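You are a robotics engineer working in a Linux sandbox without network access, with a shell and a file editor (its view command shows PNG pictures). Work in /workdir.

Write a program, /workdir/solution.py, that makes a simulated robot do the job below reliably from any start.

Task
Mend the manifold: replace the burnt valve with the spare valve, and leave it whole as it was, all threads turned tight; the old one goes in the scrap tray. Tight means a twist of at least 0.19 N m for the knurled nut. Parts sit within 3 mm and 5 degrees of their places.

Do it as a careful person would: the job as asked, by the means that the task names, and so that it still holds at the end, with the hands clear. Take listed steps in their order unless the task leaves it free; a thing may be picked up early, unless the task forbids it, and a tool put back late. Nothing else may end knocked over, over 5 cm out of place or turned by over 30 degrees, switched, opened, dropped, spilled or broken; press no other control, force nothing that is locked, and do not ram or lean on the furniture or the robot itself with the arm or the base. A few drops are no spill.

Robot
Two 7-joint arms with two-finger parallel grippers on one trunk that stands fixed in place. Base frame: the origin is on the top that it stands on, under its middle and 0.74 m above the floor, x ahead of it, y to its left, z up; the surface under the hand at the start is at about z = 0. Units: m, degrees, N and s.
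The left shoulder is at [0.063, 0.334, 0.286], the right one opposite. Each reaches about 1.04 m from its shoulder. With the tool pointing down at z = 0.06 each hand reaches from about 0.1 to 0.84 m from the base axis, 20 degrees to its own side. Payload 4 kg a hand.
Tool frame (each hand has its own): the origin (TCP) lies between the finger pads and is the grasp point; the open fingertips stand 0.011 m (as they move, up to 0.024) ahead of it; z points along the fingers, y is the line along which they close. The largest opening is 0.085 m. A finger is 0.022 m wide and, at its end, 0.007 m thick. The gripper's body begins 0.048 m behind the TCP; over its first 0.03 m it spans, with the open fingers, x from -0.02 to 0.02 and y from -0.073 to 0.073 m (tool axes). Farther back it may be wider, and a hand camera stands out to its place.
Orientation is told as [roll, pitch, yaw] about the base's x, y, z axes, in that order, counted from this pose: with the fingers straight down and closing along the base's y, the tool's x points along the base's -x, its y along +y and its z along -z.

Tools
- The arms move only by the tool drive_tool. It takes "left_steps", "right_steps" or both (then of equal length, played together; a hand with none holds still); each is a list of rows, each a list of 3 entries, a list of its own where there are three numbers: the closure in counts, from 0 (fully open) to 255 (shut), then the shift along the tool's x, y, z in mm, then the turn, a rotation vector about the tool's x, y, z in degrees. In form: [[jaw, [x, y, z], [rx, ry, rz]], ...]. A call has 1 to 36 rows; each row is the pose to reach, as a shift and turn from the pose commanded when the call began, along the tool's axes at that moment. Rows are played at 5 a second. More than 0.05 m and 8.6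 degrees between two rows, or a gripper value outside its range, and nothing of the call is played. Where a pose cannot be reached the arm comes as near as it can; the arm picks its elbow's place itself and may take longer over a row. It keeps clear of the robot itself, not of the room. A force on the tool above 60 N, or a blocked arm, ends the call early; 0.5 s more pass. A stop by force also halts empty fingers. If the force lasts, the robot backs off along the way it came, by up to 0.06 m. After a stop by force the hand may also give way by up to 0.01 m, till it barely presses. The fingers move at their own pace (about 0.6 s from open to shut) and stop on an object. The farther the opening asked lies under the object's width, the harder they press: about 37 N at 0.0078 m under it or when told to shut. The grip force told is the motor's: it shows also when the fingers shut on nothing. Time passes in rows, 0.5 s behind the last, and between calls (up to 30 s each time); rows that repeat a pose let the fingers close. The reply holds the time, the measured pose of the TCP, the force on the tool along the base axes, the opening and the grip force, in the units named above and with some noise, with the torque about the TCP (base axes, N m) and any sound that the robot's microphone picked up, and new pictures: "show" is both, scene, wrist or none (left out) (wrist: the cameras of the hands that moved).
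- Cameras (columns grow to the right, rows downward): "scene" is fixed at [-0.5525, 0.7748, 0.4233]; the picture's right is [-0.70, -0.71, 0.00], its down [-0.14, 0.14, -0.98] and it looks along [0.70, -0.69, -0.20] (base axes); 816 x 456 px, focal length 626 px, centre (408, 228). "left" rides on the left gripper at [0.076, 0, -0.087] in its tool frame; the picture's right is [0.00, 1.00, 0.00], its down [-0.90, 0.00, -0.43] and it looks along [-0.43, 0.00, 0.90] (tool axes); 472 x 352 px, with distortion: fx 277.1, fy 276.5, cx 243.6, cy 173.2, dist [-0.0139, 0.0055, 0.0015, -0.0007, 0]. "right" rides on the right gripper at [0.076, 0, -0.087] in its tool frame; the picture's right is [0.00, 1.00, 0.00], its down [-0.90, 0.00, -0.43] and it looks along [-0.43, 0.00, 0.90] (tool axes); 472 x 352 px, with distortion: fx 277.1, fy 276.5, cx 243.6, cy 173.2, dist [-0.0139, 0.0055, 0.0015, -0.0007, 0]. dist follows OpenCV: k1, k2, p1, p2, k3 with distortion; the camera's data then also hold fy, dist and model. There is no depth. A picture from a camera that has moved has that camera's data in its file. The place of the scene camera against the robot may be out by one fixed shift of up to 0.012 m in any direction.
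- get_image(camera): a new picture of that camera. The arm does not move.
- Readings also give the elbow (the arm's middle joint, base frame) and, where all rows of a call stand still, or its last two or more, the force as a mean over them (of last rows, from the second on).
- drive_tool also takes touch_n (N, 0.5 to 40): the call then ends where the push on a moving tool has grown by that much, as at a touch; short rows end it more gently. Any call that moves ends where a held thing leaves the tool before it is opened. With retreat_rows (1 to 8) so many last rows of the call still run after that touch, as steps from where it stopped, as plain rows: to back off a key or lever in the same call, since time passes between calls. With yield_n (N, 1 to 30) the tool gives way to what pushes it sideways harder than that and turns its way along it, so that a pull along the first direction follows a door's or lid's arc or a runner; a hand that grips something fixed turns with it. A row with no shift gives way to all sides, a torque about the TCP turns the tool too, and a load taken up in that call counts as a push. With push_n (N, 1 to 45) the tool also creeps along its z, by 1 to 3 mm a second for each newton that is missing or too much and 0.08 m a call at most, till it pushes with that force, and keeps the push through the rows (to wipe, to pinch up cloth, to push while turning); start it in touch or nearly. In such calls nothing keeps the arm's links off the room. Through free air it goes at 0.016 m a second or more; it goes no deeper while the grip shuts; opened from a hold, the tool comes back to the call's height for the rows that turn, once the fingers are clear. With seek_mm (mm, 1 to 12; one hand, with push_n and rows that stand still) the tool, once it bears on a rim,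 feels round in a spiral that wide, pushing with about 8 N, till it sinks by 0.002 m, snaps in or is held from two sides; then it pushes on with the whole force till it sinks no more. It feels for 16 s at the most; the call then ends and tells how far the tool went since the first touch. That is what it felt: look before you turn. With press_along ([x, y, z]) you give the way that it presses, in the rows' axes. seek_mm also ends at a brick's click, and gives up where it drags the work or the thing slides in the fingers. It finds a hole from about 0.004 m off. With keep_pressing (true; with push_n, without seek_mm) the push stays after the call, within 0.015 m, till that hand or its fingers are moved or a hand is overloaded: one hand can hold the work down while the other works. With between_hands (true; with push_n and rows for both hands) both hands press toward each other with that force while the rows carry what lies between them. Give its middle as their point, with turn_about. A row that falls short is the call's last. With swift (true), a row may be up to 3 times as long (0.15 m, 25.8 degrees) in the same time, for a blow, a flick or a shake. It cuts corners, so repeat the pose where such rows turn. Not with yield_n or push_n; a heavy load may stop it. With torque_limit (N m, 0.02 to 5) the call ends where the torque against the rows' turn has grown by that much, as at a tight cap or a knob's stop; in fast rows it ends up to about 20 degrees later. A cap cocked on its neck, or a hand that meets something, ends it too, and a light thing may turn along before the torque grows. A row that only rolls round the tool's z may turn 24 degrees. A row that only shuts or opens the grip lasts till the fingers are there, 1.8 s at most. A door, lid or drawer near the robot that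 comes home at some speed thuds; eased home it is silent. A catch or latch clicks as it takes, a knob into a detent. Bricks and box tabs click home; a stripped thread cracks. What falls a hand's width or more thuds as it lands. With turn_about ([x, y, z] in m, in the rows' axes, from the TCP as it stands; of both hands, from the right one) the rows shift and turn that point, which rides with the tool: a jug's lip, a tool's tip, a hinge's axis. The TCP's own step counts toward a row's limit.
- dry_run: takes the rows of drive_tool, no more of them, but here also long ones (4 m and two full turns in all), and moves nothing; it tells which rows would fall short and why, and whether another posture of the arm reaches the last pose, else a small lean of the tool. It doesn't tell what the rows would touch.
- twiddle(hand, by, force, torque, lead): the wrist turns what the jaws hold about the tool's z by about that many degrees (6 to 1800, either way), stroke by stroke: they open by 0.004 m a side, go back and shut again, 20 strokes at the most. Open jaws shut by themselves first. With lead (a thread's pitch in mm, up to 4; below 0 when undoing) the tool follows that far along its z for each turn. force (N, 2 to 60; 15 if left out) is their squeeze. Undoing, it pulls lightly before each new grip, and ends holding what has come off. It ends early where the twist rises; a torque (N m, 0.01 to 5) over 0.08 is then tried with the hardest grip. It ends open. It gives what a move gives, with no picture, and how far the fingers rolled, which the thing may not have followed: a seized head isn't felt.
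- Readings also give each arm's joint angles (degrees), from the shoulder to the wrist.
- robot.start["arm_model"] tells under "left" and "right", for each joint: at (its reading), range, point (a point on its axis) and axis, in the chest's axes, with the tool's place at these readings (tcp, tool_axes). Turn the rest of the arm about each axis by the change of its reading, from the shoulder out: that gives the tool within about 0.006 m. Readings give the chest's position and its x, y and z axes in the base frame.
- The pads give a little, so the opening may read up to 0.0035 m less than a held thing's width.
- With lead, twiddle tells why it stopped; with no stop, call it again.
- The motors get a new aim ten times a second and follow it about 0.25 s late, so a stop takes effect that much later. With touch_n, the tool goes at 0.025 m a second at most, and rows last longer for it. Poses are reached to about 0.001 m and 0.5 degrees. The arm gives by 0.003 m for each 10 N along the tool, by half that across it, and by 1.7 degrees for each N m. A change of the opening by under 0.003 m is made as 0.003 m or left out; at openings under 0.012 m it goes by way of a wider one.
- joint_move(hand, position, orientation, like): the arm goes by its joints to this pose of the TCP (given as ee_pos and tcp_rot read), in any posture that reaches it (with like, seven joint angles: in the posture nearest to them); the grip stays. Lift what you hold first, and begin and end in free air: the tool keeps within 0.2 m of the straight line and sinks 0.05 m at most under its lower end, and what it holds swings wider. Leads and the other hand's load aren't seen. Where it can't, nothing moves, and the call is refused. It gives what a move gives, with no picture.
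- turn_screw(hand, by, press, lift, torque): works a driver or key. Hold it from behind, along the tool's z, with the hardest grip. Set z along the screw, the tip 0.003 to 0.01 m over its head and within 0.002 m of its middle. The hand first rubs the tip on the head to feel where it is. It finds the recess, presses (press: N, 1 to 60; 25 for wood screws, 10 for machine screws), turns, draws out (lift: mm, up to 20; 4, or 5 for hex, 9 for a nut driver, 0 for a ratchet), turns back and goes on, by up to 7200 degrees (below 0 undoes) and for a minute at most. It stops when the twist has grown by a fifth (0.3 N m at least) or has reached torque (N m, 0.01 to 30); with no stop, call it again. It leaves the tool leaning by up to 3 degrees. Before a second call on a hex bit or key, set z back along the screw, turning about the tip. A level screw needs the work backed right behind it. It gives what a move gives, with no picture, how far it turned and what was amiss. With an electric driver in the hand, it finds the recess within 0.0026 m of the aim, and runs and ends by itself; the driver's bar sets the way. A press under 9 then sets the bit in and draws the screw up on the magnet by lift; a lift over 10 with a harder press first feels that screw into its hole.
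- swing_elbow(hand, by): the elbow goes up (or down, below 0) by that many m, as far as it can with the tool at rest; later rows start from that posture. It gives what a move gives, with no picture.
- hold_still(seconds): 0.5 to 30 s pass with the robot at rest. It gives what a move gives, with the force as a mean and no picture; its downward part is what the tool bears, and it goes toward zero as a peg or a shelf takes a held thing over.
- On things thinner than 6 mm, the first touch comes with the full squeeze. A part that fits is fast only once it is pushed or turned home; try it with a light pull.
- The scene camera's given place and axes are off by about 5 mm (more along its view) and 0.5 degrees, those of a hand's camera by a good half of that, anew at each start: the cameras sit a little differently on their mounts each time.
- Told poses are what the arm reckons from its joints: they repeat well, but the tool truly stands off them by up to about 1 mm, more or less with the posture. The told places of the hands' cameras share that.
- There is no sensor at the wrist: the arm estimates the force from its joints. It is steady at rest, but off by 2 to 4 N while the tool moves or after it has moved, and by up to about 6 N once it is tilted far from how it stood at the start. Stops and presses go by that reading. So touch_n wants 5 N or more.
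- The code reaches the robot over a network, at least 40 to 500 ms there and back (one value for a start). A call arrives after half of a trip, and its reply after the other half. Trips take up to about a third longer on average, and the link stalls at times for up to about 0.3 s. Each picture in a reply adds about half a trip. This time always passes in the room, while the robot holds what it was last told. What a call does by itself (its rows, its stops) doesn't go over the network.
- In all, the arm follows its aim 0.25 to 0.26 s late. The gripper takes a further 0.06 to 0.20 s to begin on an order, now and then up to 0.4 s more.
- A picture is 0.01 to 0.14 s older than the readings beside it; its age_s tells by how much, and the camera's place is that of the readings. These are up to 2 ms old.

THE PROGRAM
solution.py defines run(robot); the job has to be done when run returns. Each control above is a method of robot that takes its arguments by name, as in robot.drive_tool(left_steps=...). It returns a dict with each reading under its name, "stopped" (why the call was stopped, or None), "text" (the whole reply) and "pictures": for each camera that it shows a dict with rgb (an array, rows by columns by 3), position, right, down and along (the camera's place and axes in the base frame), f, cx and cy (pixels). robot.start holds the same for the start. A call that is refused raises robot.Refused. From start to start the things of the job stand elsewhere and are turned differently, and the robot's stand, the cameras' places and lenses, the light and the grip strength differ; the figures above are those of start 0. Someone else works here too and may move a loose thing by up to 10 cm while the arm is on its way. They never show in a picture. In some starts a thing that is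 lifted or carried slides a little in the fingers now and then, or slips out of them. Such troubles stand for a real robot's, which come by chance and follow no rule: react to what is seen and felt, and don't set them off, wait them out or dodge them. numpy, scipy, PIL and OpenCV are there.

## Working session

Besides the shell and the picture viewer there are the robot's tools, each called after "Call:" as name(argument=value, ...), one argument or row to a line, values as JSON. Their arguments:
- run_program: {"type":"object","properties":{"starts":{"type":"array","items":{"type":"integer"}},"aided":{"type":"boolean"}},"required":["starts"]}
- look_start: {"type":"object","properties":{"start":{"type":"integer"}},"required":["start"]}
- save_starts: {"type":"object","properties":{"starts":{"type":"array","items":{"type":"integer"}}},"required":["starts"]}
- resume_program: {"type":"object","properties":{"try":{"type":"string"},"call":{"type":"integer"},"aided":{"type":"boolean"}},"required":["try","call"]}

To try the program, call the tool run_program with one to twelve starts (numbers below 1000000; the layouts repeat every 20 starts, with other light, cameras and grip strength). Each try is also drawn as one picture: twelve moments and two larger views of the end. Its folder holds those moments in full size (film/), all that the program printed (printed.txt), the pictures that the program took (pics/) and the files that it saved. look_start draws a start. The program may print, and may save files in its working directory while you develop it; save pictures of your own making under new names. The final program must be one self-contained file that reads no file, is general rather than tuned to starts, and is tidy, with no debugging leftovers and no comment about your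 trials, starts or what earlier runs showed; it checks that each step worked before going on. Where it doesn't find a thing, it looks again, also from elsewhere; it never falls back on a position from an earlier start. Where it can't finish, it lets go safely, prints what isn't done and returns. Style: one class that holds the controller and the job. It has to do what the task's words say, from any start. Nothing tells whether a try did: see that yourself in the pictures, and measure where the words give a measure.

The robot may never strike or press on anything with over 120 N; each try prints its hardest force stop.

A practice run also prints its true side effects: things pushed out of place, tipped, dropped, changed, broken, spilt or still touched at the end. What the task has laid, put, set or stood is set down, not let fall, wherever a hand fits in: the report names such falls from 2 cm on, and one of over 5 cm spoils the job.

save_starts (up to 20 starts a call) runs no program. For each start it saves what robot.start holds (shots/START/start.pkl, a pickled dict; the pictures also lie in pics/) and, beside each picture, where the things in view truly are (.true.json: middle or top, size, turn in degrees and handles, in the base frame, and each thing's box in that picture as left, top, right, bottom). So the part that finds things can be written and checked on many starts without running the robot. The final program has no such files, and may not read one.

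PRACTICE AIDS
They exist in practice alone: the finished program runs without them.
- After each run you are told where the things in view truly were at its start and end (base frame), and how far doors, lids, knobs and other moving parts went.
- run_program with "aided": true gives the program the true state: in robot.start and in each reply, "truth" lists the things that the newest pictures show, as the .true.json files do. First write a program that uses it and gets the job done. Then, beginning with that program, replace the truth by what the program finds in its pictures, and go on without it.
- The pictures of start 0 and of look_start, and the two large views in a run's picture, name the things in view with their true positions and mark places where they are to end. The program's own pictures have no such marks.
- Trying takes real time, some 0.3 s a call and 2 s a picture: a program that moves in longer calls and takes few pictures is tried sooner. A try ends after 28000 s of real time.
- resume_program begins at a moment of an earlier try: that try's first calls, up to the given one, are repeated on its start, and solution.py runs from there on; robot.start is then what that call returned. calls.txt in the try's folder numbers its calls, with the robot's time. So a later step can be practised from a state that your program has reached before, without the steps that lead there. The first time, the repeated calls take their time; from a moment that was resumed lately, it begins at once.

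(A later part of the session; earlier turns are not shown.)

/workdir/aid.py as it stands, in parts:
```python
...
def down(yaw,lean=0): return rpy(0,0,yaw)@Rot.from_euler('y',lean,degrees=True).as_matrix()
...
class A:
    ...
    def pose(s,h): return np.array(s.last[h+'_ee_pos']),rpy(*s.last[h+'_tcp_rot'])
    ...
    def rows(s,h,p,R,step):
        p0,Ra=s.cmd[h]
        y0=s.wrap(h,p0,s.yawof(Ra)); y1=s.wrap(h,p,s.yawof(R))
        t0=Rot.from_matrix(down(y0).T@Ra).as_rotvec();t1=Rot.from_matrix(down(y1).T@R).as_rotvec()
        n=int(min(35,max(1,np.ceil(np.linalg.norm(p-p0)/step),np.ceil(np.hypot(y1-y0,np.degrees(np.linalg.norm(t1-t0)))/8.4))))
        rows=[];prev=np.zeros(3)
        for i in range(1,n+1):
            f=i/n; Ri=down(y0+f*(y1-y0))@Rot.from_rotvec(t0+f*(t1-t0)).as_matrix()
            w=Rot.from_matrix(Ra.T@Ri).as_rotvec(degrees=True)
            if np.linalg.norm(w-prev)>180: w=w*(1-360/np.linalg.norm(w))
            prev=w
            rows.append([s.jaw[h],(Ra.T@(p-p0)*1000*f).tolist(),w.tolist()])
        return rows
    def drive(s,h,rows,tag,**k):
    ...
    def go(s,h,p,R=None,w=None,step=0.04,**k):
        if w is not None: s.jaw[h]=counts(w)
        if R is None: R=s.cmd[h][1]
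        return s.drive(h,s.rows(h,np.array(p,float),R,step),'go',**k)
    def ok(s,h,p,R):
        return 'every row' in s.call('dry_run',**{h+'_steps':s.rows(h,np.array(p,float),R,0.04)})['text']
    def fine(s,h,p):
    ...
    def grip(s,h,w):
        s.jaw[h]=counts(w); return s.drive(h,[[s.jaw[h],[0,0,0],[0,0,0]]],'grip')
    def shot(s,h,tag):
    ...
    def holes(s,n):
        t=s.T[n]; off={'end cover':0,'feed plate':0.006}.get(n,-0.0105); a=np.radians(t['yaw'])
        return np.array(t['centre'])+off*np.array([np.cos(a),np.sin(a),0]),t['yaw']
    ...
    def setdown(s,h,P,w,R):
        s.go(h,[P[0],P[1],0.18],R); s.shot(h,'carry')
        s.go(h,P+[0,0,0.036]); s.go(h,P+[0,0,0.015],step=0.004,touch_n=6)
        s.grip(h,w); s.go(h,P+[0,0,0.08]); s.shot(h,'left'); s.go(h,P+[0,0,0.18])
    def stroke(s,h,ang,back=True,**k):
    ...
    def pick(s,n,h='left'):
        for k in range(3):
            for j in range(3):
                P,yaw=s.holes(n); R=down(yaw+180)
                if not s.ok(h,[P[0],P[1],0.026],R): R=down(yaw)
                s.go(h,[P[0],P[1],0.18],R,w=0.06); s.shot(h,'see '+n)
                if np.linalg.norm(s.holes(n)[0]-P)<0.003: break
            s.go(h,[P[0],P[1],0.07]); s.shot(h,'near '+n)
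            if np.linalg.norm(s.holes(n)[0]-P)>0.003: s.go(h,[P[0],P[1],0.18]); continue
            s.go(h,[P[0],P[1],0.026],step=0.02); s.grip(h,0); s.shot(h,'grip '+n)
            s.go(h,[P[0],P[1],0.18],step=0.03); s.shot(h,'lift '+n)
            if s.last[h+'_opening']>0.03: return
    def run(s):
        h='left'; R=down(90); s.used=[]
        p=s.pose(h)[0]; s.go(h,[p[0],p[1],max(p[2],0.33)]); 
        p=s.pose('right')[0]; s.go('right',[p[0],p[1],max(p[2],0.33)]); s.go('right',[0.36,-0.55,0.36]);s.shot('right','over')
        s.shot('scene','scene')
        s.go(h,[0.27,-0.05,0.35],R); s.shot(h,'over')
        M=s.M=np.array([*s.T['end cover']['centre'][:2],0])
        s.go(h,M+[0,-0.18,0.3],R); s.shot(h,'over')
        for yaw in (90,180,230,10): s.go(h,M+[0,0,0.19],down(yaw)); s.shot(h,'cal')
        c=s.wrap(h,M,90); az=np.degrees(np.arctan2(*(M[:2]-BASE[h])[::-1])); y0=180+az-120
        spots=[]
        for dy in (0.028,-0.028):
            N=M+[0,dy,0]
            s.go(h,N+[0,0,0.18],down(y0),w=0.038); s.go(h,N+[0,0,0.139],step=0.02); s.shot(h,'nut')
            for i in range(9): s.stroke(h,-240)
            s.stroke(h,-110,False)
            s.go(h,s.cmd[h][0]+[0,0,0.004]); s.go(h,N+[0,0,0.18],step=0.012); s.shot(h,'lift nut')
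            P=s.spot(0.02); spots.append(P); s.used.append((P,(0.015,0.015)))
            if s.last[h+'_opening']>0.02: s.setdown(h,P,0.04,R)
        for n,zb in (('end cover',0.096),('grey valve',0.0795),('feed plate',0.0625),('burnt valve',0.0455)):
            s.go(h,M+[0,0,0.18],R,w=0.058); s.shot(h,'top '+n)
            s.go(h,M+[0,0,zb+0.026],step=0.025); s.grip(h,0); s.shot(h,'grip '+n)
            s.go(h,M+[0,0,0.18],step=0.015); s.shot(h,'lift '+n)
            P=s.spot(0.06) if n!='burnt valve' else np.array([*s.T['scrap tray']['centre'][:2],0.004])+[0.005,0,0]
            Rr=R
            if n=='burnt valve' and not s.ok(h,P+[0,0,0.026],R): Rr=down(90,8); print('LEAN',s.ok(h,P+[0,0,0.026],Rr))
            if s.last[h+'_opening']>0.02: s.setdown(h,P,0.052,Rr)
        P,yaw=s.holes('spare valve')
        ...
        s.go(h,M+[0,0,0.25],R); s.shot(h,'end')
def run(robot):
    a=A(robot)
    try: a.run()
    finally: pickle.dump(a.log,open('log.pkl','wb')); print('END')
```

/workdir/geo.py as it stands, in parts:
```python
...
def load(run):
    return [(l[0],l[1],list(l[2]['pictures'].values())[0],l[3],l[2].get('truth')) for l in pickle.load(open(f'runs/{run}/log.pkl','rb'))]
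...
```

```bash
cd /workdir; python3 -c "
import pickle,numpy as np
for s in range(20):
    d=pickle.load(open(f'shots/{s}/start.pkl','rb'))
    print(s,d['left_joint angles'],d['right_joint angles'],[np.round(d['arm_model'][h]['point'][0],3).tolist()+[d['arm_model'][h]['axis'][6][2]] for h in('left','right')])
"
python3 - <<'E'
import re
s=open('/workdir/aid.py').read()
s=s.replace("n=int(min(35,max(1,np.ceil(np.linalg.norm(p-p0)/step),np.ceil(np.hypot(y1-y0,np.degrees(np.linalg.norm(t1-t0)))/8.4))))","n=int(max(1,np.ceil(np.linalg.norm(p-p0)/step),np.ceil(np.hypot(y1-y0,np.degrees(np.linalg.norm(t1-t0)))/8.4)))")
s=s.replace("        return s.drive(h,s.rows(h,np.array(p,float),R,step),'go',**k)","""        while True:
            rows=s.rows(h,np.array(p,float),R,step)
            r=s.drive(h,rows[:30] if len(rows)>36 else rows,'go',**k)
            if len(rows)<=36 or r['stopped']: return r""")
s=s.replace("s.rows(h,np.array(p,float),R,0.04)})","s.rows(h,np.array(p,float),R,0.04)[::-2][::-1]})")
s=s.replace("s.go('right',[0.36,-0.55,0.36]);","s.go('right',[0.33,-0.55,0.36],down(270 if s.last['right_joint angles'][6]>0 else 0));")
open('/workdir/aid.py','w').write(s)
E
cp aid.py solution.py
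```

```text
0 [36.8, 28.4, -3.3, 53.4, 1.6, 98.2, 140.6] [1.0, 8.5, 35.8, 83.2, -4.9, 90.0, -145.5] [[0.06, 0.33, -0.128, -1.0], [0.06, -0.33, -0.128, 1.0]]
1 [-0.9, 14.3, -31.5, 84.3, 7.5, 83.5, 149.4] [-46.5, 22.8, -88.7, 87.2, 22.8, 91.9, 138.7] [[0.06, 0.33, -0.128, -1.0], [0.06, -0.33, -0.128, 1.0]]
2 [31.0, 45.7, -18.8, 43.7, 13.3, 92.1, 136.1] [92.9, -24.2, 59.5, 97.6, 20.8, 94.9, 146.0] [[0.06, 0.33, -0.128, -1.0], [0.06, -0.33, -0.128, 1.0]]
3 [-3.1, 13.2, -33.1, 80.2, 7.2, 88.7, 150.5] [-38.7, 33.6, -79.8, 84.6, 33.1, 88.9, 140.1] [[0.06, 0.33, -0.128, -1.0], [0.06, -0.33, -0.128, 1.0]]
4 [-20.3, 21.3, -62.1, 85.3, 18.9, 84.7, 138.2] [-34.3, 20.2, -73.8, 87.4, 19.5, 86.8, 140.4] [[0.06, 0.33, -0.128, -1.0], [0.06, -0.33, -0.128, 1.0]]
5 [-8.0, 13.1, -37.4, 85.2, 7.9, 84.4, 150.6] [28.4, 0.1, -1.0, 87.6, 0.0, 92.4, 150.6] [[0.06, 0.33, -0.128, -1.0], [0.06, -0.33, -0.128, 1.0]]
6 [19.9, 35.1, -19.7, 53.3, 11.2, 93.1, 144.5] [-43.0, 42.5, -88.0, 84.6, 42.6, 92.5, 138.1] [[0.06, 0.33, -0.128, -1.0], [0.06, -0.33, -0.128, 1.0]]
7 [-11.6, 20.2, -49.8, 88.8, 15.6, 78.2, 140.4] [-9.4, 18.2, -45.3, 87.4, 13.0, 79.9, 143.2] [[0.06, 0.33, -0.128, -1.0], [0.06, -0.33, -0.128, 1.0]]
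8 [31.2, 40.5, -7.6, 42.2, 5.0, 97.5, 143.7] [20.3, 11.1, 53.8, 87.7, -9.0, 85.7, -146.3] [[0.06, 0.33, -0.128, -1.0], [0.06, -0.33, -0.128, 1.0]]
9 [46.9, 37.1, 1.8, 49.6, -1.1, 93.3, 134.5] [0.1, 6.7, 32.3, 82.7, -3.6, 91.7, -148.1] [[0.06, 0.33, -0.128, -1.0], [0.06, -0.33, -0.128, 1.0]]
10 [32.6, 43.5, -10.7, 40.3, 7.4, 96.6, 140.5] [108.0, -41.9, 69.7, 101.7, 38.9, 94.3, 139.0] [[0.06, 0.33, -0.128, -1.0], [0.06, -0.33, -0.128, 1.0]]
11 [26.3, 26.3, -17.5, 59.4, 7.7, 95.4, 138.6] [111.4, -32.4, 66.0, 102.6, 29.3, 91.6, 131.8] [[0.06, 0.33, -0.128, -1.0], [0.06, -0.33, -0.128, 1.0]]
12 [25.9, 39.5, -17.2, 47.1, 10.9, 94.5, 141.5] [7.4, 8.6, 38.3, 83.9, -5.3, 89.4, -149.3] [[0.06, 0.33, -0.128, -1.0], [0.06, -0.33, -0.128, 1.0]]
13 [-26.1, 20.8, -64.2, 92.7, 19.1, 78.5, 139.4] [28.2, -2.7, 1.1, 90.0, 0.0, 92.7, 152.9] [[0.06, 0.33, -0.128, -1.0], [0.06, -0.33, -0.128, 1.0]]
14 [44.8, 34.0, 4.7, 44.8, -2.7, 101.3, 138.6] [2.4, 7.6, 33.4, 89.1, -4.2, 84.6, -148.8] [[0.06, 0.33, -0.128, -1.0], [0.06, -0.33, -0.128, 1.0]]
15 [49.1, 35.9, 12.6, 42.9, -7.5, 101.8, 139.5] [2.7, 16.1, 41.9, 76.8, -10.6, 91.1, -142.2] [[0.06, 0.33, -0.128, -1.0], [0.06, -0.33, -0.128, 1.0]]
16 [38.1, 9.8, 0.5, 76.9, -0.1, 93.0, 142.4] [-28.2, 30.3, -66.5, 80.5, 27.6, 86.8, 143.2] [[0.06, 0.33, -0.128, -1.0], [0.06, -0.33, -0.128, 1.0]]
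17 [111.5, -30.1, 63.6, 92.1, 27.2, 100.9, 134.3] [43.8, 20.7, -2.2, 85.1, 0.8, 74.3, 133.9] [[0.06, 0.33, -0.128, -1.0], [0.06, -0.33, -0.128, 1.0]]
18 [43.7, 37.7, -1.6, 33.3, 1.0, 109.0, 135.3] [19.9, 20.1, 58.1, 78.3, -17.0, 90.6, -143.7] [[0.06, 0.33, -0.128, -1.0], [0.06, -0.33, -0.128, 1.0]]
19 [45.4, 35.5, 6.4, 38.2, -3.9, 106.5, 138.6] [28.0, 17.1, 60.6, 86.2, -14.9, 85.3, -147.2] [[0.06, 0.33, -0.128, -1.0], [0.06, -0.33, -0.128, 1.0]]
```

Call:
run_program(
  starts=[1],
  aided=true,
)

```text
start 1: the program ran to its end; ended at 678 s after 334 calls; force stops 1, the hardest at 60 N; side effects: none; picture: runs/007_start1/film.png
truly, at the start (base frame, m): grey valve middle [0.24, -0.061, 0.037], turned -90.0 degrees; spare valve middle [0.233, -0.268, 0.009], turned 7.0 degrees; feed plate middle [0.24, -0.044, 0.07], turned -90.0 degrees; grey valve middle [0.24, -0.061, 0.087], turned -90.0 degrees; end cover middle [0.24, -0.05, 0.104], turned -90.0 degrees; knurled nut middle [0.24, -0.022, 0.12], turned -90.0 degrees; knurled nut middle [0.24, -0.078, 0.12], turned -90.0 degrees; burnt valve middle [0.24, -0.061, 0.053], turned -90.0 degrees; scrap tray top [0.27, 0.2, 0.004], turned -90.0 degrees; valve leaflet middle [0.586, -0.107, 0.133], turned -81.0 degrees; scrap tray middle [0.27, 0.2, 0.015], turned -90.0 degrees
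truly, at the end (base frame, m): grey valve middle [0.24, -0.061, 0.037], turned -90.0 degrees; spare valve middle [0.241, -0.06, 0.071], turned -90.0 degrees; feed plate middle [0.24, -0.044, 0.088], turned -90.0 degrees; grey valve middle [0.24, -0.061, 0.105], turned -90.0 degrees; end cover middle [0.24, -0.051, 0.121], turned -90.0 degrees; knurled nut middle [0.518, 0.147, 0.009], turned 83.0 degrees; knurled nut middle [0.236, -0.079, 0.138], turned 38.0 degrees; burnt valve middle [0.24, -0.061, 0.054], turned -90.0 degrees; scrap tray top [0.27, 0.2, 0.004], turned -90.0 degrees; scrap tray middle [0.27, 0.2, 0.015], turned -90.0 degrees; valve leaflet middle [0.619, -0.105, 0.133], turned -85.0 degrees
est at 60 N'}
321 back e[-0.2  2.6 -0. ] 645.8 [0.2366, -0.0227, 0.1524] [0.2, 0.0, -124.4] F [0.0, -0.9, 0.6] T -0.21 o 0.0372 0.1 q 111.4 -72.8  {'stops so far': '1, the hardest at 60 N'}
322 stroke e[0.4 2.2 1.3] 652.2 [0.2372, -0.0231, 0.1531] [-0.6, 0.1, -4.8] F [-0.5, -0.2, 3.9] T 0.06 o 0.028 44.6 q 16.4 60.8  {'stops so far': '1, the hardest at 60 N'}
323 grip e[-0.2  2.7 -0.1] 653.6 [0.2366, -0.0226, 0.1517] [-0.1, 0.2, -4.8] F [-0.4, -1.9, 1.0] T 0.17 o 0.0376 0.3 q 16.7 60.8  {'stops so far': '1, the hardest at 60 N'}
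324 back e[-0.2  2.   0.2] 657.4 [0.2366, -0.0233, 0.152] [0.2, -0.1, -124.7] F [-1.1, -0.9, 1.3] T 0.04 o 0.0376 0.1 q 111.3 -72.5  {'stops so far': '1, the hardest at 60 N'}
325 stroke e[0.9 1.5 1.8] 661.7 [0.2377, -0.0238, 0.1529] [-0.9, -0.1, -4.6] F [0.7, 0.0, 5.0] T -0.06 o 0.0 36.3 q 16.4 60.3  {'heard': 'thud', 'stops so far': '1, the hardest at 60 N'}
326 grip e[-0.2  1.9  0.7] 663.2 [0.2366, -0.0234, 0.1518] [-0.3, -0.1, -4.7] F [0.6, -2.9, 2.3] T 0.04 o 0.0372 0.5 q 16.8 60.4  {'stops so far': '1, the hardest at 60 N'}
327 back e[-0.4  1.9  0.9] 666.9 [0.2364, -0.0234, 0.152] [0.4, -0.2, -124.2] F [1.1, 0.1, 2.9] T -0.01 o 0.0368 0.0 q 111.5 -72.6  {'stops so far': '1, the hardest at 60 N'}
328 stroke e[0. 0. 0.] 669.0 [0.2379, -0.0212, 0.1527] [-0.3, 0.0, -153.0] F [0.5, -0.7, 1.7] T -0.08 o 0.0 36.0 q 101.9 -58.2 stopped in row 3 (left hand): the held thing left the tool; the commanded pose is now the measured one {'stops so far': '1, the hardest at 60 N'}
329 still 670.5 [0.2376, -0.0215, 0.1527] [-0.3, -0.1, -153.1] F [0.0, -0.7, 0.6] T -0.07 o 0.0 36.0 q 101.8 -58.1  {'stops so far': '1, the hardest at 60 N'}
330 grip e[-0.3 -0.3 -0.1] 672.0 [0.2376, -0.0215, 0.1526] [-0.3, -0.1, -153.1] F [-0.7, -0.3, -0.2] T -0.11 o 0.0368 0.1 q 101.8 -58.1  {'stops so far': '1, the hardest at 60 N'}
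[{'name': 'knurled nut', 'centre': [0.518, 0.147, 0.009], 'size': [0.027, 0.027, 0.017], 'yaw': 83.0, 'tilt': 180, 'foot_top_z': [0.0, 0.017]}, {'name': 'knurled nut', 'centre': [0.236, -0.079, 0.138], 'size': [0.027, 0.027, 0.017], 'yaw': 38.0, 'tilt': 0, 'foot_top_z': [0.129, 0.146]}]
332 go e[-0.3 -0.9  0.5] 673.8 [0.2397, -0.0229, 0.1805] [-0.2, -0.1, -153.1] F [-1.3, -1.4, 1.1] T -0.11 o 0.0368 0.0 q 103.3 -60.7  {'stops so far': '1, the hardest at 60 N'}
333 go e[-0.2 -1.3  0.4] 677.5 [0.2398, -0.0513, 0.2504] [-0.2, -0.1, 90.1] F [-1.3, 0.5, -0.2] T -0.28 o 0.0368 0.0 q 86.9 35.7  {'stops so far': '1, the hardest at 60 N'}
END
```

```bash
cd /workdir; sed "s/{'stops so far.*//; s/stopped in row/row/; s/(left hand): the force on the tool changed by as much as was asked.*/TOUCH/" runs/007_start1/printed.txt | cut -c1-190 > /tmp/p.txt; grep -n -E "held|moved|spot|reach|LEAN|heard|row" /tmp/p.txt | cut -c1-230 | head -70
```

```text
24:      held lift nut knurled nut [-0.2 -0.7 18.9] 30.0 0
25:spot (np.float64(0.33000000000000007), array([ 0.36, -0.05,  0.  ]), np.float64(0.0179999999999999))
27:      held carry knurled nut [-0.6 -0.2 18.4] 15.0 0
29:37 go e[-0.2  0.3  0. ] 118.5 [0.3598, -0.0497, 0.0272] [0.0, -0.2, 90.0] F [-1.3, -0.1, 1.8] T 0.05 o 0.026 44.8 q 44.9 27.8 row 5 TOUCH
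47:      held lift nut knurled nut [-0.7  0.2 18.7] 29.0 0
48:spot (np.float64(0.3200000000000002), array([ 0.36, -0.1 ,  0.  ]), np.float64(0.015000000000000041))
50:      held carry knurled nut [-0.5  0.6 18.9] 14.0 0
52:61 go e[-0.7  0.3  0. ] 217.9 [0.3593, -0.0997, 0.0277] [-0.2, 0.0, 90.2] F [-0.9, 1.4, 0.4] T 0.06 o 0.026 45.1 q 45.6 20.5 row 5 TOUCH
59:      held grip end cover end cover [-0.5  0.  18. ] -90.0 0
61:      held lift end cover end cover [ 0.2  0.4 17.9] -90.0 0
62:spot (np.float64(0.2656091108541424), array([ 0.36, -0.19,  0.  ]), np.float64(0.015000000000000083))
64:      held carry end cover [-0.3 -0.5 17.4] -90.0 0
66:76 go e[ 0.1 -0.6  0. ] 238.7 [0.3601, -0.1906, 0.0259] [0.0, -0.1, 89.8] F [-0.1, 0.3, 2.8] T 0.02 o 0.042 45.0 q 51.6 18.6 row 5 TOUCH
69:      moved end cover [0.36, -0.19, 0.162] [0.36, -0.191, 0.008] -90.0 0
74:      held grip grey valve grey valve [10.5 -0.  17.8] -90.0 0
76:      held lift grey valve grey valve [10.2  0.4 19. ] -90.0 0
77:spot (np.float64(0.15845240525773457), array([0.39, 0.2 , 0.  ]), np.float64(0.01572836426093277))
79:      held carry grey valve [10.7 -0.3 18.3] -90.0 0
81:91 go e[ 0.3 -0.1  0. ] 259.2 [0.3903, 0.1999, 0.0265] [0.0, -0.1, 89.8] F [0.2, -0.5, 0.3] T 0.13 o 0.042 44.6 q 13.5 52.1 row 4 TOUCH
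84:      moved grey valve [0.39, 0.19, 0.162] [0.39, 0.19, 0.009] -90.0 0
89:      held grip feed plate feed plate [-6.3 -0.4 17.6] -90.0 0
91:      held lift feed plate feed plate [-5.2  0.2 17.8] -90.0 0
92:spot (np.float64(0.009999999999999037), array([ 0.38, -0.05,  0.  ]), np.float64(0.004999999999999963))
94:      held carry feed plate [-6.   0.2 17.6] -90.0 0
96:106 go e[ 0.7 -0.9  0. ] 280.8 [0.3807, -0.0509, 0.043] [0.0, -0.1, 89.8] F [1.0, 1.1, 3.2] T 0.02 o 0.042 44.5 q 38.0 23.6 row 2 TOUCH
99:      moved feed plate [0.38, -0.044, 0.162] [0.386, -0.045, 0.019] -89.0 34
104:      held grip burnt valve burnt valve [11.3 -0.3 17.9] -90.0 0
105:116 go e[0. 0. 0.] 294.9 [0.24, -0.0498, 0.1771] [-0.1, 0.0, 89.8] F [-1.1, 0.3, 0.7] T -0.17 o 0.0 23.4 q 45.9 12.5 row 8 (left hand): the held thing left the tool; the commanded pose is no
106:reach [('left', 0, 0, True), ('left', 0, -20, False), ('left', 0, 20, True), ('left', 180, 0, True), ('left', 180, -20, True), ('left', 180, 20, False), ('right', 0, 0, False), ('right', 0, 
111:      held grip spare valve spare valve [10.7 -0.4 17.1] 7.0 0
113:      held lift spare valve spare valve [ 9.8  0.5 17.2] 7.0 0
115:      held side spare valve spare valve [10.3  0.  17.9] -90.0 1
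117:      held above spare valve spare valve [10.   0.1 17.9] -90.0 0
120:148 go e[ 0.1 -0.4  0. ] 328.1 [0.2402, -0.0509, 0.088] [-0.1, 0.0, 90.1] F [0.5, -1.9, 1.6] T -0.15 o 0.042 44.5 q 49.4 7.7 row 12 TOUCH
121:      held seat spare valve spare valve [ 9.1 -0.8 17. ] -90.0 0
127:159 grip e[0. 0. 0.] 340.9 [0.3865, -0.0552, 0.0399] [0.7, 0.5, 90.8] F [-0.1, 0.2, 0.2] T 0.06 o 0.0212 0.0 q 37.0 23.8 row 1 (left hand): the force on the tool passed its limit at 60 N (th
128:      held grip feed plate feed plate [-8.4  2.2 18.9] -89.0 90
130:164 go e[-0.3 -0.3  0.9] 346.1 [0.3838, -0.0493, 0.1809] [-0.4, 0.2, 90.8] F [-1.3, -1.1, 0.5] T 0.07 o 0.06 0.1 q 34.7 27.2  {'heard': 'thud', 'stops so far': '1, the hardest at 60 N'}
138:      held grip feed plate feed plate [-6.9 -0.6 18.8] -83.0 0
139:      moved feed plate [0.485, -0.041, 0.021] [0.484, -0.04, 0.009] -83.0 0
141:      held lift feed plate feed plate [-7.1 -0.2 18.3] -83.0 0
143:      held side feed plate feed plate [-7.3 -0.8 19.1] -90.0 0
145:      held above feed plate feed plate [-7.1  0.3 18.9] -90.0 0
151:191 go e[-0.6  0.7  0. ] 380.4 [0.24, -0.0513, 0.1062] [-0.4, -0.1, 89.8] F [-1.0, -0.4, 2.1] T -0.02 o 0.042 44.5 q 49.1 8.4 row 9 TOUCH
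152:      held seat feed plate feed plate [-7.3  0.2 18.2] -90.0 0
159:      held grip grey valve grey valve [10.6 -0.2 18. ] -90.0 0
161:      held lift grey valve grey valve [11.5  0.1 18.7] -90.0 0
163:      held side grey valve grey valve [10.8  0.1 18. ] -90.0 0
165:      held above grey valve grey valve [11.1  0.3 18.7] -90.0 0
169:213 go e[-0.7  0.5  0. ] 409.4 [0.2403, -0.0499, 0.123] [0.0, -0.1, 89.7] F [-0.1, 1.1, 1.2] T 0.03 o 0.042 44.7 q 47.4 9.7 row 5 TOUCH
170:      held seat grey valve grey valve [11.1  0.2 18. ] -90.0 0
175:      moved end cover [0.36, -0.191, 0.008] [0.336, -0.249, 0.008] -94.0 0
178:      moved end cover [0.336, -0.249, 0.008] [0.333, -0.256, 0.008] -93.0 0
183:      held grip end cover end cover [ 0.5 -0.3 17.9] -93.0 0
185:      held lift end cover end cover [ 1.2  0.  17.7] -93.0 0
187:      held side end cover end cover [ 0.5  0.8 22.9] -90.0 1
189:      held above end cover end cover [ 0.5 -0.1 22.9] -90.0 1
191:242 go e[-0.6  0.5  0. ] 444.3 [0.2392, -0.049, 0.1434] [-0.1, 0.6, 89.6] F [-0.4, -0.3, 2.2] T 0.02 o 0.042 45.1 q 46.3 11.0 row 7 TOUCH
193:244 go e[-0.3  0.8  0. ] 463.3 [0.2403, -0.049, 0.1429] [-0.1, 0.0, 90.5] F [-0.1, 0.1, 1.2] T 0.06 o 0.042 44.4 q 46.8 10.0 row 3 TOUCH
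194:      held seat end cover end cover [-0.   0.3 21.9] -90.0 0
201:      held grip nut knurled nut [ 2.4 -0.4 18.4] 14.0 1
204:      held above nut knurled nut [ 2.6  0.2 18.5] 159.0 1
209:263 go e[-0.5  4.1  0. ] 489.0 [0.2383, -0.0794, 0.156] [0.2, -0.2, -124.4] F [-0.7, -1.0, 2.1] T 0.08 o 0.026 45.3 q 73.5 -116.0 row 3 TOUCH
210:      held seat nut knurled nut [ 3. -0. 18.] 160.0 0
212:      held started knurled nut [ 2.6 -0.1 17.7] -79.0 0
253:      held grip nut knurled nut [ 1.7  1.8 15.6] 31.0 45
256:      held above nut knurled nut [ 2.3  2.1 14.9] 178.0 49
260:316 go e[0.2 2.2 0. ] 635.2 [0.237, -0.0231, 0.1531] [0.0, -0.3, -124.4] F [-1.1, -0.9, 2.4] T 0.0 o 0.0168 45.3 q 110.9 -72.7 row 2 TOUCH
261:      held seat nut knurled nut [ 2.3 -0.4  7.1] -125.0 90
263:      held started knurled nut [2.8 1.1 7.4] -5.0 90
```

```bash
cd /workdir; sed -n '8,23p;100,105p;186,193p;203,250p' /tmp/p.txt | cut -c1-150 | sed 's/ q .*  */ /'
```

```text
14 go e[ 0.   0.3 -0.3] 24.0 [0.24, -0.0497, 0.1897] [0.1, 0.1, -130.1] F [0.0, -0.1, 1.0] T -0.06 o 0.0852 0.1 
16 go e[-0.4  0.7 -0.1] 31.0 [0.2396, -0.0493, 0.1899] [-0.3, 0.1, 9.9] F [-0.3, -1.0, 1.6] T -0.02 o 0.0852 0.1 
18 go e[-0.6  0.1  0.2] 33.5 [0.2394, -0.0219, 0.1802] [-0.2, 0.1, -4.4] F [-1.8, -0.4, 2.5] T -0.03 o 0.0388 0.1 
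19 go e[-0.4  0.3 -0.2] 35.1 [0.2396, -0.0217, 0.1388] [-0.1, 0.2, -4.4] F [-1.2, -0.8, 1.9] T 0.07 o 0.0388 0.1 
21 stroke e[0.2 0.1 0.4] 44.2 [0.2402, -0.0219, 0.1401] [-0.1, 0.1, -4.6] F [0.1, -1.1, 1.1] T -0.01 o 0.0376 0.1 
22 stroke e[0.6 0.1 0.2] 52.0 [0.2406, -0.0219, 0.1405] [-0.2, 0.0, -4.8] F [-1.7, -0.3, 1.3] T -0.11 o 0.0372 0.1 
23 stroke e[ 0.7 -0.2  0.7] 59.5 [0.2407, -0.0222, 0.1417] [-0.3, 0.0, -4.8] F [-0.7, -1.5, 1.0] T -0.12 o 0.0372 0.2 
24 stroke e[-0.2  0.   0.5] 67.3 [0.2398, -0.022, 0.1422] [-0.1, 0.1, -4.8] F [-0.5, -0.8, 0.7] T 0.03 o 0.0372 0.2 
25 stroke e[ 0.3 -0.3  1. ] 75.0 [0.2403, -0.0223, 0.1433] [-0.1, 0.1, -4.7] F [0.4, -0.3, 1.8] T 0.01 o 0.0372 0.0 
26 stroke e[-0.1 -0.2  0.9] 82.8 [0.2399, -0.0222, 0.1439] [-0.3, 0.2, -4.5] F [0.3, 0.6, 1.4] T -0.04 o 0.0372 0.2 
27 stroke e[ 0.1 -0.1  0.6] 90.7 [0.2401, -0.0221, 0.1443] [-0.2, 0.1, -4.5] F [-0.8, -0.1, 0.1] T 0.05 o 0.0372 0.0 
28 stroke e[0.7 0.  1. ] 98.3 [0.2407, -0.022, 0.1453] [-0.4, 0.0, -4.7] F [-1.0, -0.7, 1.3] T -0.03 o 0.0372 0.0 
29 stroke e[ 0.1 -0.4  0.3] 106.1 [0.2401, -0.0224, 0.1453] [-0.2, 0.0, -4.6] F [0.2, -0.6, 2.5] T -0.16 o 0.0372 0.2 
30 stroke e[-0.1 -0.1  0.8] 108.9 [0.2399, -0.0221, 0.1461] [0.1, 0.2, 105.2] F [-0.5, 0.3, 0.3] T -0.08 o 0.026 45.3 
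31 go e[-0.1  0.3  0.3] 110.0 [0.2399, -0.0217, 0.1496] [0.1, 0.2, 105.3] F [0.1, -1.5, 1.0] T -0.21 o 0.026 44.8 
32 go e[-0.6  0.7  0.9] 111.6 [0.2394, -0.0213, 0.1809] [0.1, 0.2, 105.2] F [-0.1, -1.2, -0.5] T -0.21 o 0.026 44.9 
110 go e[ 0.2 -0.3  0.8] 285.5 [0.3802, -0.0503, 0.1808] [-0.1, 0.0, 89.9] F [-0.3, 0.3, 1.0] T -0.18 o 0.052 0.1 
111 go e[-0.4  0.5  0.2] 287.2 [0.2396, -0.0495, 0.1802] [-0.2, -0.1, 89.8] F [-0.1, -0.8, 0.7] T 0.06 o 0.058 0.1 
113 go e[-0.5  0.2 -0.1] 289.8 [0.2395, -0.0498, 0.0714] [0.1, -0.2, 89.8] F [0.8, 0.5, 0.5] T 0.06 o 0.058 0.1 
114 grip e[-0.3  0.3  0.4] 291.9 [0.2397, -0.0497, 0.0719] [0.0, -0.1, 89.8] F [1.0, 0.6, 0.2] T 0.05 o 0.042 44.3 
      held grip burnt valve burnt valve [11.3 -0.3 17.9] -90.0 0
116 go e[0. 0. 0.] 294.9 [0.24, -0.0498, 0.1771] [-0.1, 0.0, 89.8] F [-1.1, 0.3, 0.7] T -0.17 o 0.0 23.4 thing
237 go e[-0.3  0.6  0.9] 438.2 [0.2947, -0.0494, 0.1709] [-0.2, 0.2, 89.8] F [0.3, 0.9, 0.8] T -0.08 o 0.042 44.9 
      held side end cover end cover [ 0.5  0.8 22.9] -90.0 1
239 go e[-1.2  0.5 -0.1] 440.2 [0.2388, -0.0495, 0.1599] [-0.3, 0.1, 89.7] F [-0.5, 0.3, -1.3] T 0.04 o 0.042 45.0 
      held above end cover end cover [ 0.5 -0.1 22.9] -90.0 1
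241 go e[-0.3  0.3 -0.1] 441.9 [0.2395, -0.0492, 0.1539] [-0.2, 0.0, 89.7] F [0.8, -0.4, -1.3] T 0.05 o 0.042 45.2 
242 go e[-0.6  0.5  0. ] 444.3 [0.2392, -0.049, 0.1434] [-0.1, 0.6, 89.6] F [-0.4, -0.3, 2.2] T 0.02 o 0.042 45.1 TOUCH
243 seek e[0. 0. 0.] 461.8 [0.2406, -0.0498, 0.1432] [-0.1, -0.1, 90.4] F [-1.1, -1.1, 6.7] T -0.03 o 0.042 45.0 sin
244 go e[-0.3  0.8  0. ] 463.3 [0.2403, -0.049, 0.1429] [-0.1, 0.0, 90.5] F [-0.1, 0.1, 1.2] T 0.06 o 0.042 44.4 TOUCH
257 go e[0.3 3.1 0.5] 482.3 [0.2403, -0.0749, 0.1805] [0.3, -0.3, -124.8] F [0.6, -2.5, 0.3] T -0.18 o 0.026 44.7 
      held above nut knurled nut [ 2.6  0.2 18.5] 159.0 1
259 go e[-0.3  2.4  1.1] 484.1 [0.238, -0.0775, 0.1561] [0.3, -0.3, -124.4] F [0.5, -1.4, 3.6] T 0.06 o 0.026 45.0 
260 go e[-0.6  3.5  0.9] 485.2 [0.2379, -0.0783, 0.1559] [0.1, -0.1, -124.4] F [-0.3, 0.3, 4.4] T 0.01 o 0.026 45.0 
261 go e[-0.5  3.7  1.1] 486.4 [0.2384, -0.0794, 0.1561] [0.1, -0.2, -124.4] F [-0.7, -0.6, 4.5] T 0.04 o 0.026 44.6 
262 go e[-0.4  4.   1.1] 487.5 [0.2384, -0.0795, 0.1561] [0.1, -0.2, -124.4] F [-0.3, -0.2, 4.3] T 0.03 o 0.026 44.8 
263 go e[-0.5  4.1  0. ] 489.0 [0.2383, -0.0794, 0.156] [0.2, -0.2, -124.4] F [-0.7, -1.0, 2.1] T 0.08 o 0.026 45.3 TOUCH
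      held seat nut knurled nut [ 3. -0. 18.] 160.0 0
265 stroke e[-0.1  2.5  0.4] 494.2 [0.2387, -0.081, 0.1557] [-0.3, 0.2, -4.4] F [0.0, -1.3, 0.1] T -0.19 o 0.026 44.8 
      held started knurled nut [ 2.6 -0.1 17.7] -79.0 0
267 grip e[0.  2.5 0.3] 496.4 [0.2388, -0.081, 0.1556] [-0.3, 0.2, -4.7] F [0.6, -0.2, 0.6] T -0.16 o 0.0368 0.0 
268 back e[0.3 2.5 0.3] 500.3 [0.2391, -0.081, 0.1556] [0.0, -0.1, -124.3] F [-0.6, -0.1, 0.8] T -0.14 o 0.0368 0.0 
269 stroke e[0.3 2.5 0.8] 505.6 [0.2391, -0.081, 0.1555] [-0.3, 0.0, -4.6] F [-0.6, 1.0, 5.1] T -0.09 o 0.026 44.4 
270 grip e[ 0.1  2.3 -0.4] 506.9 [0.2389, -0.0812, 0.1543] [-0.4, 0.1, -4.7] F [-0.4, 0.9, 1.1] T -0.08 o 0.0368 0.0 
271 back e[-0.1  3.2 -0.3] 511.4 [0.2387, -0.0803, 0.1544] [0.0, 0.0, -124.8] F [-0.1, 0.0, 1.0] T -0.11 o 0.0368 0.0 
272 stroke e[1.3 2.4 0.7] 515.8 [0.2401, -0.0811, 0.1547] [-0.4, -0.2, -4.6] F [-1.0, 0.4, 4.5] T 0.16 o 0.026 45.3 
273 grip e[-0.6  3.1 -0.6] 517.1 [0.2382, -0.0804, 0.1534] [-0.3, 0.0, -4.6] F [-1.3, 0.1, 2.8] T 0.18 o 0.038 0.0 
274 back e[-0.7  3.  -0.4] 520.9 [0.2381, -0.0805, 0.1536] [0.4, -0.4, -124.3] F [-0.7, 0.3, 0.7] T -0.15 o 0.038 0.1 
275 stroke e[0.3 2.9 0.1] 526.8 [0.2391, -0.0806, 0.1534] [0.0, 0.3, -4.6] F [0.8, 0.7, 1.4] T 0.06 o 0.026 45.4 
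276 grip e[ 0.4  2.9 -1.2] 528.1 [0.2392, -0.0806, 0.1521] [0.0, 0.2, -4.6] F [-0.4, -0.2, 0.1] T 0.12 o 0.038 0.1 
277 back e[-0.7  2.   0.2] 531.8 [0.2381, -0.0815, 0.1535] [0.3, -0.4, -124.4] F [0.0, -0.5, -0.8] T -0.14 o 0.038 0.1 
278 stroke e[0.8 2.6 0.8] 536.7 [0.2396, -0.0809, 0.1535] [-0.4, -0.2, -4.8] F [0.7, -1.4, 2.9] T -0.1 o 0.026 44.8 
279 grip e[-0.2  2.8 -0.5] 538.1 [0.2386, -0.0807, 0.1522] [-0.3, 0.3, -4.7] F [-1.7, -1.1, 0.6] T 0.04 o 0.038 0.0 
280 back e[-0.7  2.5 -0.5] 541.8 [0.2381, -0.081, 0.1522] [0.2, -0.2, -124.2] F [0.1, -1.1, 1.8] T 0.02 o 0.038 0.0 
281 stroke e[1.4 2.7 0.5] 546.2 [0.2402, -0.0808, 0.1525] [-0.2, 0.1, -4.6] F [0.0, -1.2, 2.6] T -0.12 o 0.026 44.5 
282 grip e[-0.2  3.4 -0.4] 547.5 [0.2386, -0.0801, 0.1516] [-0.2, 0.1, -4.6] F [-0.1, -1.5, 1.8] T -0.03 o 0.038 0.2 
283 back e[-0.3  2.8 -0.3] 551.4 [0.2385, -0.0807, 0.1517] [0.1, 0.0, -124.4] F [0.9, -1.3, 0.7] T -0.09 o 0.038 0.1 
284 stroke e[0.7 2.4 1.4] 555.7 [0.2395, -0.0811, 0.1527] [-0.3, 0.1, -4.8] F [0.2, -0.4, 6.1] T -0.14 o 0.026 45.3 
285 grip e[0.7 2.1 1.5] 557.5 [0.2395, -0.0814, 0.1528] [-0.4, 0.1, -5.0] F [-1.6, -0.3, 2.2] T -0.12 o 0.038 0.1 
286 back e[-0.5  2.6  0.2] 561.4 [0.2383, -0.0809, 0.1515] [0.1, -0.5, -124.3] F [-0.2, -0.8, 2.6] T -0.13 o 0.038 0.4 
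287 stroke e[-0.5  2.7  2.4] 566.6 [0.2383, -0.0808, 0.1531] [-0.3, 0.0, -4.7] F [-0.5, 0.6, 7.1] T -0.04 o 0.026 45.1 
288 grip e[-0.8  2.5  2.4] 568.4 [0.238, -0.081, 0.1531] [-0.4, 0.0, -4.7] F [0.1, -0.8, 1.7] T -0.06 o 0.038 0.0 
289 back e[0.5 3.4 0.7] 572.3 [0.2393, -0.0801, 0.1514] [0.3, -0.2, -124.2] F [1.7, 0.5, 4.5] T -0.1 o 0.038 0.1 
290 stroke e[-2.1  2.9  2.6] 578.0 [0.2367, -0.0806, 0.1526] [-0.1, 0.1, -4.6] F [-0.8, -0.1, 9.2] T -0.08 o 0.026 45.0 
291 grip e[-2.3  2.5  2.4] 580.2 [0.2365, -0.081, 0.1524] [0.1, 0.2, -4.5] F [0.2, -1.0, 1.0] T -0.05 o 0.038 0.1 
292 back e[0.5 3.2 1.7] 584.1 [0.2393, -0.0803, 0.1517] [0.3, -0.3, -124.4] F [1.9, 0.1, 5.0] T -0.09 o 0.038 0.4 
293 stroke e[-2.   2.8  3.3] 589.7 [0.2368, -0.0807, 0.1526] [0.1, 0.1, -4.1] F [-2.6, 0.8, 11.3] T 0.05 o 0.026 44.7 
294 grip e[-3.1  3.8  3.7] 591.9 [0.2357, -0.0797, 0.153] [0.3, 0.1, -3.8] F [-0.1, -1.3, -1.0] T -0.01 o 0.038 0.1 
295 back e[1.1 3.  2.3] 595.9 [0.2399, -0.0805, 0.1516] [0.3, 0.0, -124.3] F [1.2, 1.1, 6.5] T -0.04 o 0.038 0.2 
296 stroke e[-1.2  3.3  3.9] 600.1 [0.2376, -0.0802, 0.1526] [0.2, 0.2, -4.4] F [-1.0, 3.0, 12.7] T 0.0 o 0.026 45.1 
297 grip e[-2.7  4.1  4. ] 602.3 [0.2361, -0.0794, 0.1527] [0.3, 0.2, -4.4] F [0.0, -1.4, 2.4] T -0.05 o 0.038 0.1 
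298 back e[2.5 3.  2.8] 606.1 [0.2413, -0.0805, 0.1515] [0.6, -0.2, -124.2] F [1.9, 1.5, 7.7] T -0.17 o 0.038 0.6 
299 still 607.5 [0.2412, -0.0806, 0.1515] [0.5, -0.2, -124.3] F [1.9, 1.2, 7.2] T -0.14 o 0.038 0.8 
300 grip e[2.3 2.9 2.8] 608.7 [0.2411, -0.0806, 0.1515] [0.5, -0.2, -124.3] F [1.9, 1.4, 7.3] T -0.15 o 0.038 0.2 
[{'name': 'knurled nut', 'centre': [0.358, -0.052, 0.011], 'size': [0.027, 0.027, 0.017], 'yaw': 32.0, 'tilt': 45, 'foot_top_z': [-0.007, 0.03]}, {'na
302 go e[ 0.1  2.9 -0.4] 610.6 [0.2401, -0.0751, 0.1796] [0.4, -0.3, -124.5] F [-0.1, -1.6, -0.3] T -0.2 o 0.038 0.1 
303 go e[ 0.6  3.4 -1.1] 615.1 [0.3606, -0.0466, 0.1789] [0.1, 0.1, 89.9] F [-1.6, -0.5, 0.9] T -0.1 o 0.0448 0.0 
305 go e[-0.6  2.4 -0.1] 618.0 [0.3574, -0.0496, 0.0699] [0.1, 0.1, 90.0] F [-0.6, -1.6, 0.9] T 0.01 o 0.0448 0.0 
```

```bash
cd /workdir; python3 - <<'E'
s=open('aid.py').read()
i=s.index("    def run(s):"); j=s.index("def run(robot):")
body='''    def run(s):
        h='left'; R=down(90); s.used=[]
        p=s.pose(h)[0]; s.go(h,[p[0],p[1],max(p[2],0.33)]); 
        p=s.pose('right')[0]; s.go('right',[p[0],p[1],max(p[2],0.33)]); s.go('right',[0.33,-0.55,0.36],down(270 if s.last['right_joint angles'][6]>0 else 0));s.shot('right','over')
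        s.shot('scene','scene')
        s.go(h,[0.27,0.0,0.35],R); s.shot(h,'over')
        M=s.M=np.array([*s.T['end cover']['centre'][:2],0])
        s.go(h,[0.27,-0.25,0.35],R); s.shot(h,'over')
        for yaw in (10,90,170,240): s.go(h,M+[0,0,0.18],down(yaw)); s.shot(h,'cal')
        s.go(h,M+[0,0,0.25],R); s.shot(h,'cal')
        P,yaw=s.holes('spare valve')
        print('reach',[(hh[0],a,l) for hh in('left','right') for a in (0,180) for l in (0,-20,20) if s.ok(hh,[P[0],P[1],0.026],down(yaw+a,l))])
        if not(s.ok(h,[P[0],P[1],0.026],down(yaw)) or s.ok(h,[P[0],P[1],0.026],down(yaw+180))): return
        for k in range(5):
            s.pick('spare valve')
            if s.last[h+'_opening']<0.03: continue
            s.go(h,M+[0,0,0.18],R); s.shot(h,'carry')
            P=M+[0.02*(k%2)+0.02,-0.19,0]
            s.setdown(h,P,0.055,R)
'''
s=s[:i]+body+s[j:]
s=s.replace("s.go(h,[P[0],P[1],0.18],step=0.03); s.shot(h,'lift '+n)","s.go(h,[P[0],P[1],0.18],step=0.02); s.shot(h,'lift '+n)").replace("s.grip(h,0); s.shot(h,'grip '+n)\n            s.go(h,[P[0]","s.grip(h,0)\n            s.go(h,[P[0]").replace("s.go(h,P+[0,0,0.08]); s.shot(h,'left'); ","")
open('solution.py','w').write(s)
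E
```

```text
(no output)
```

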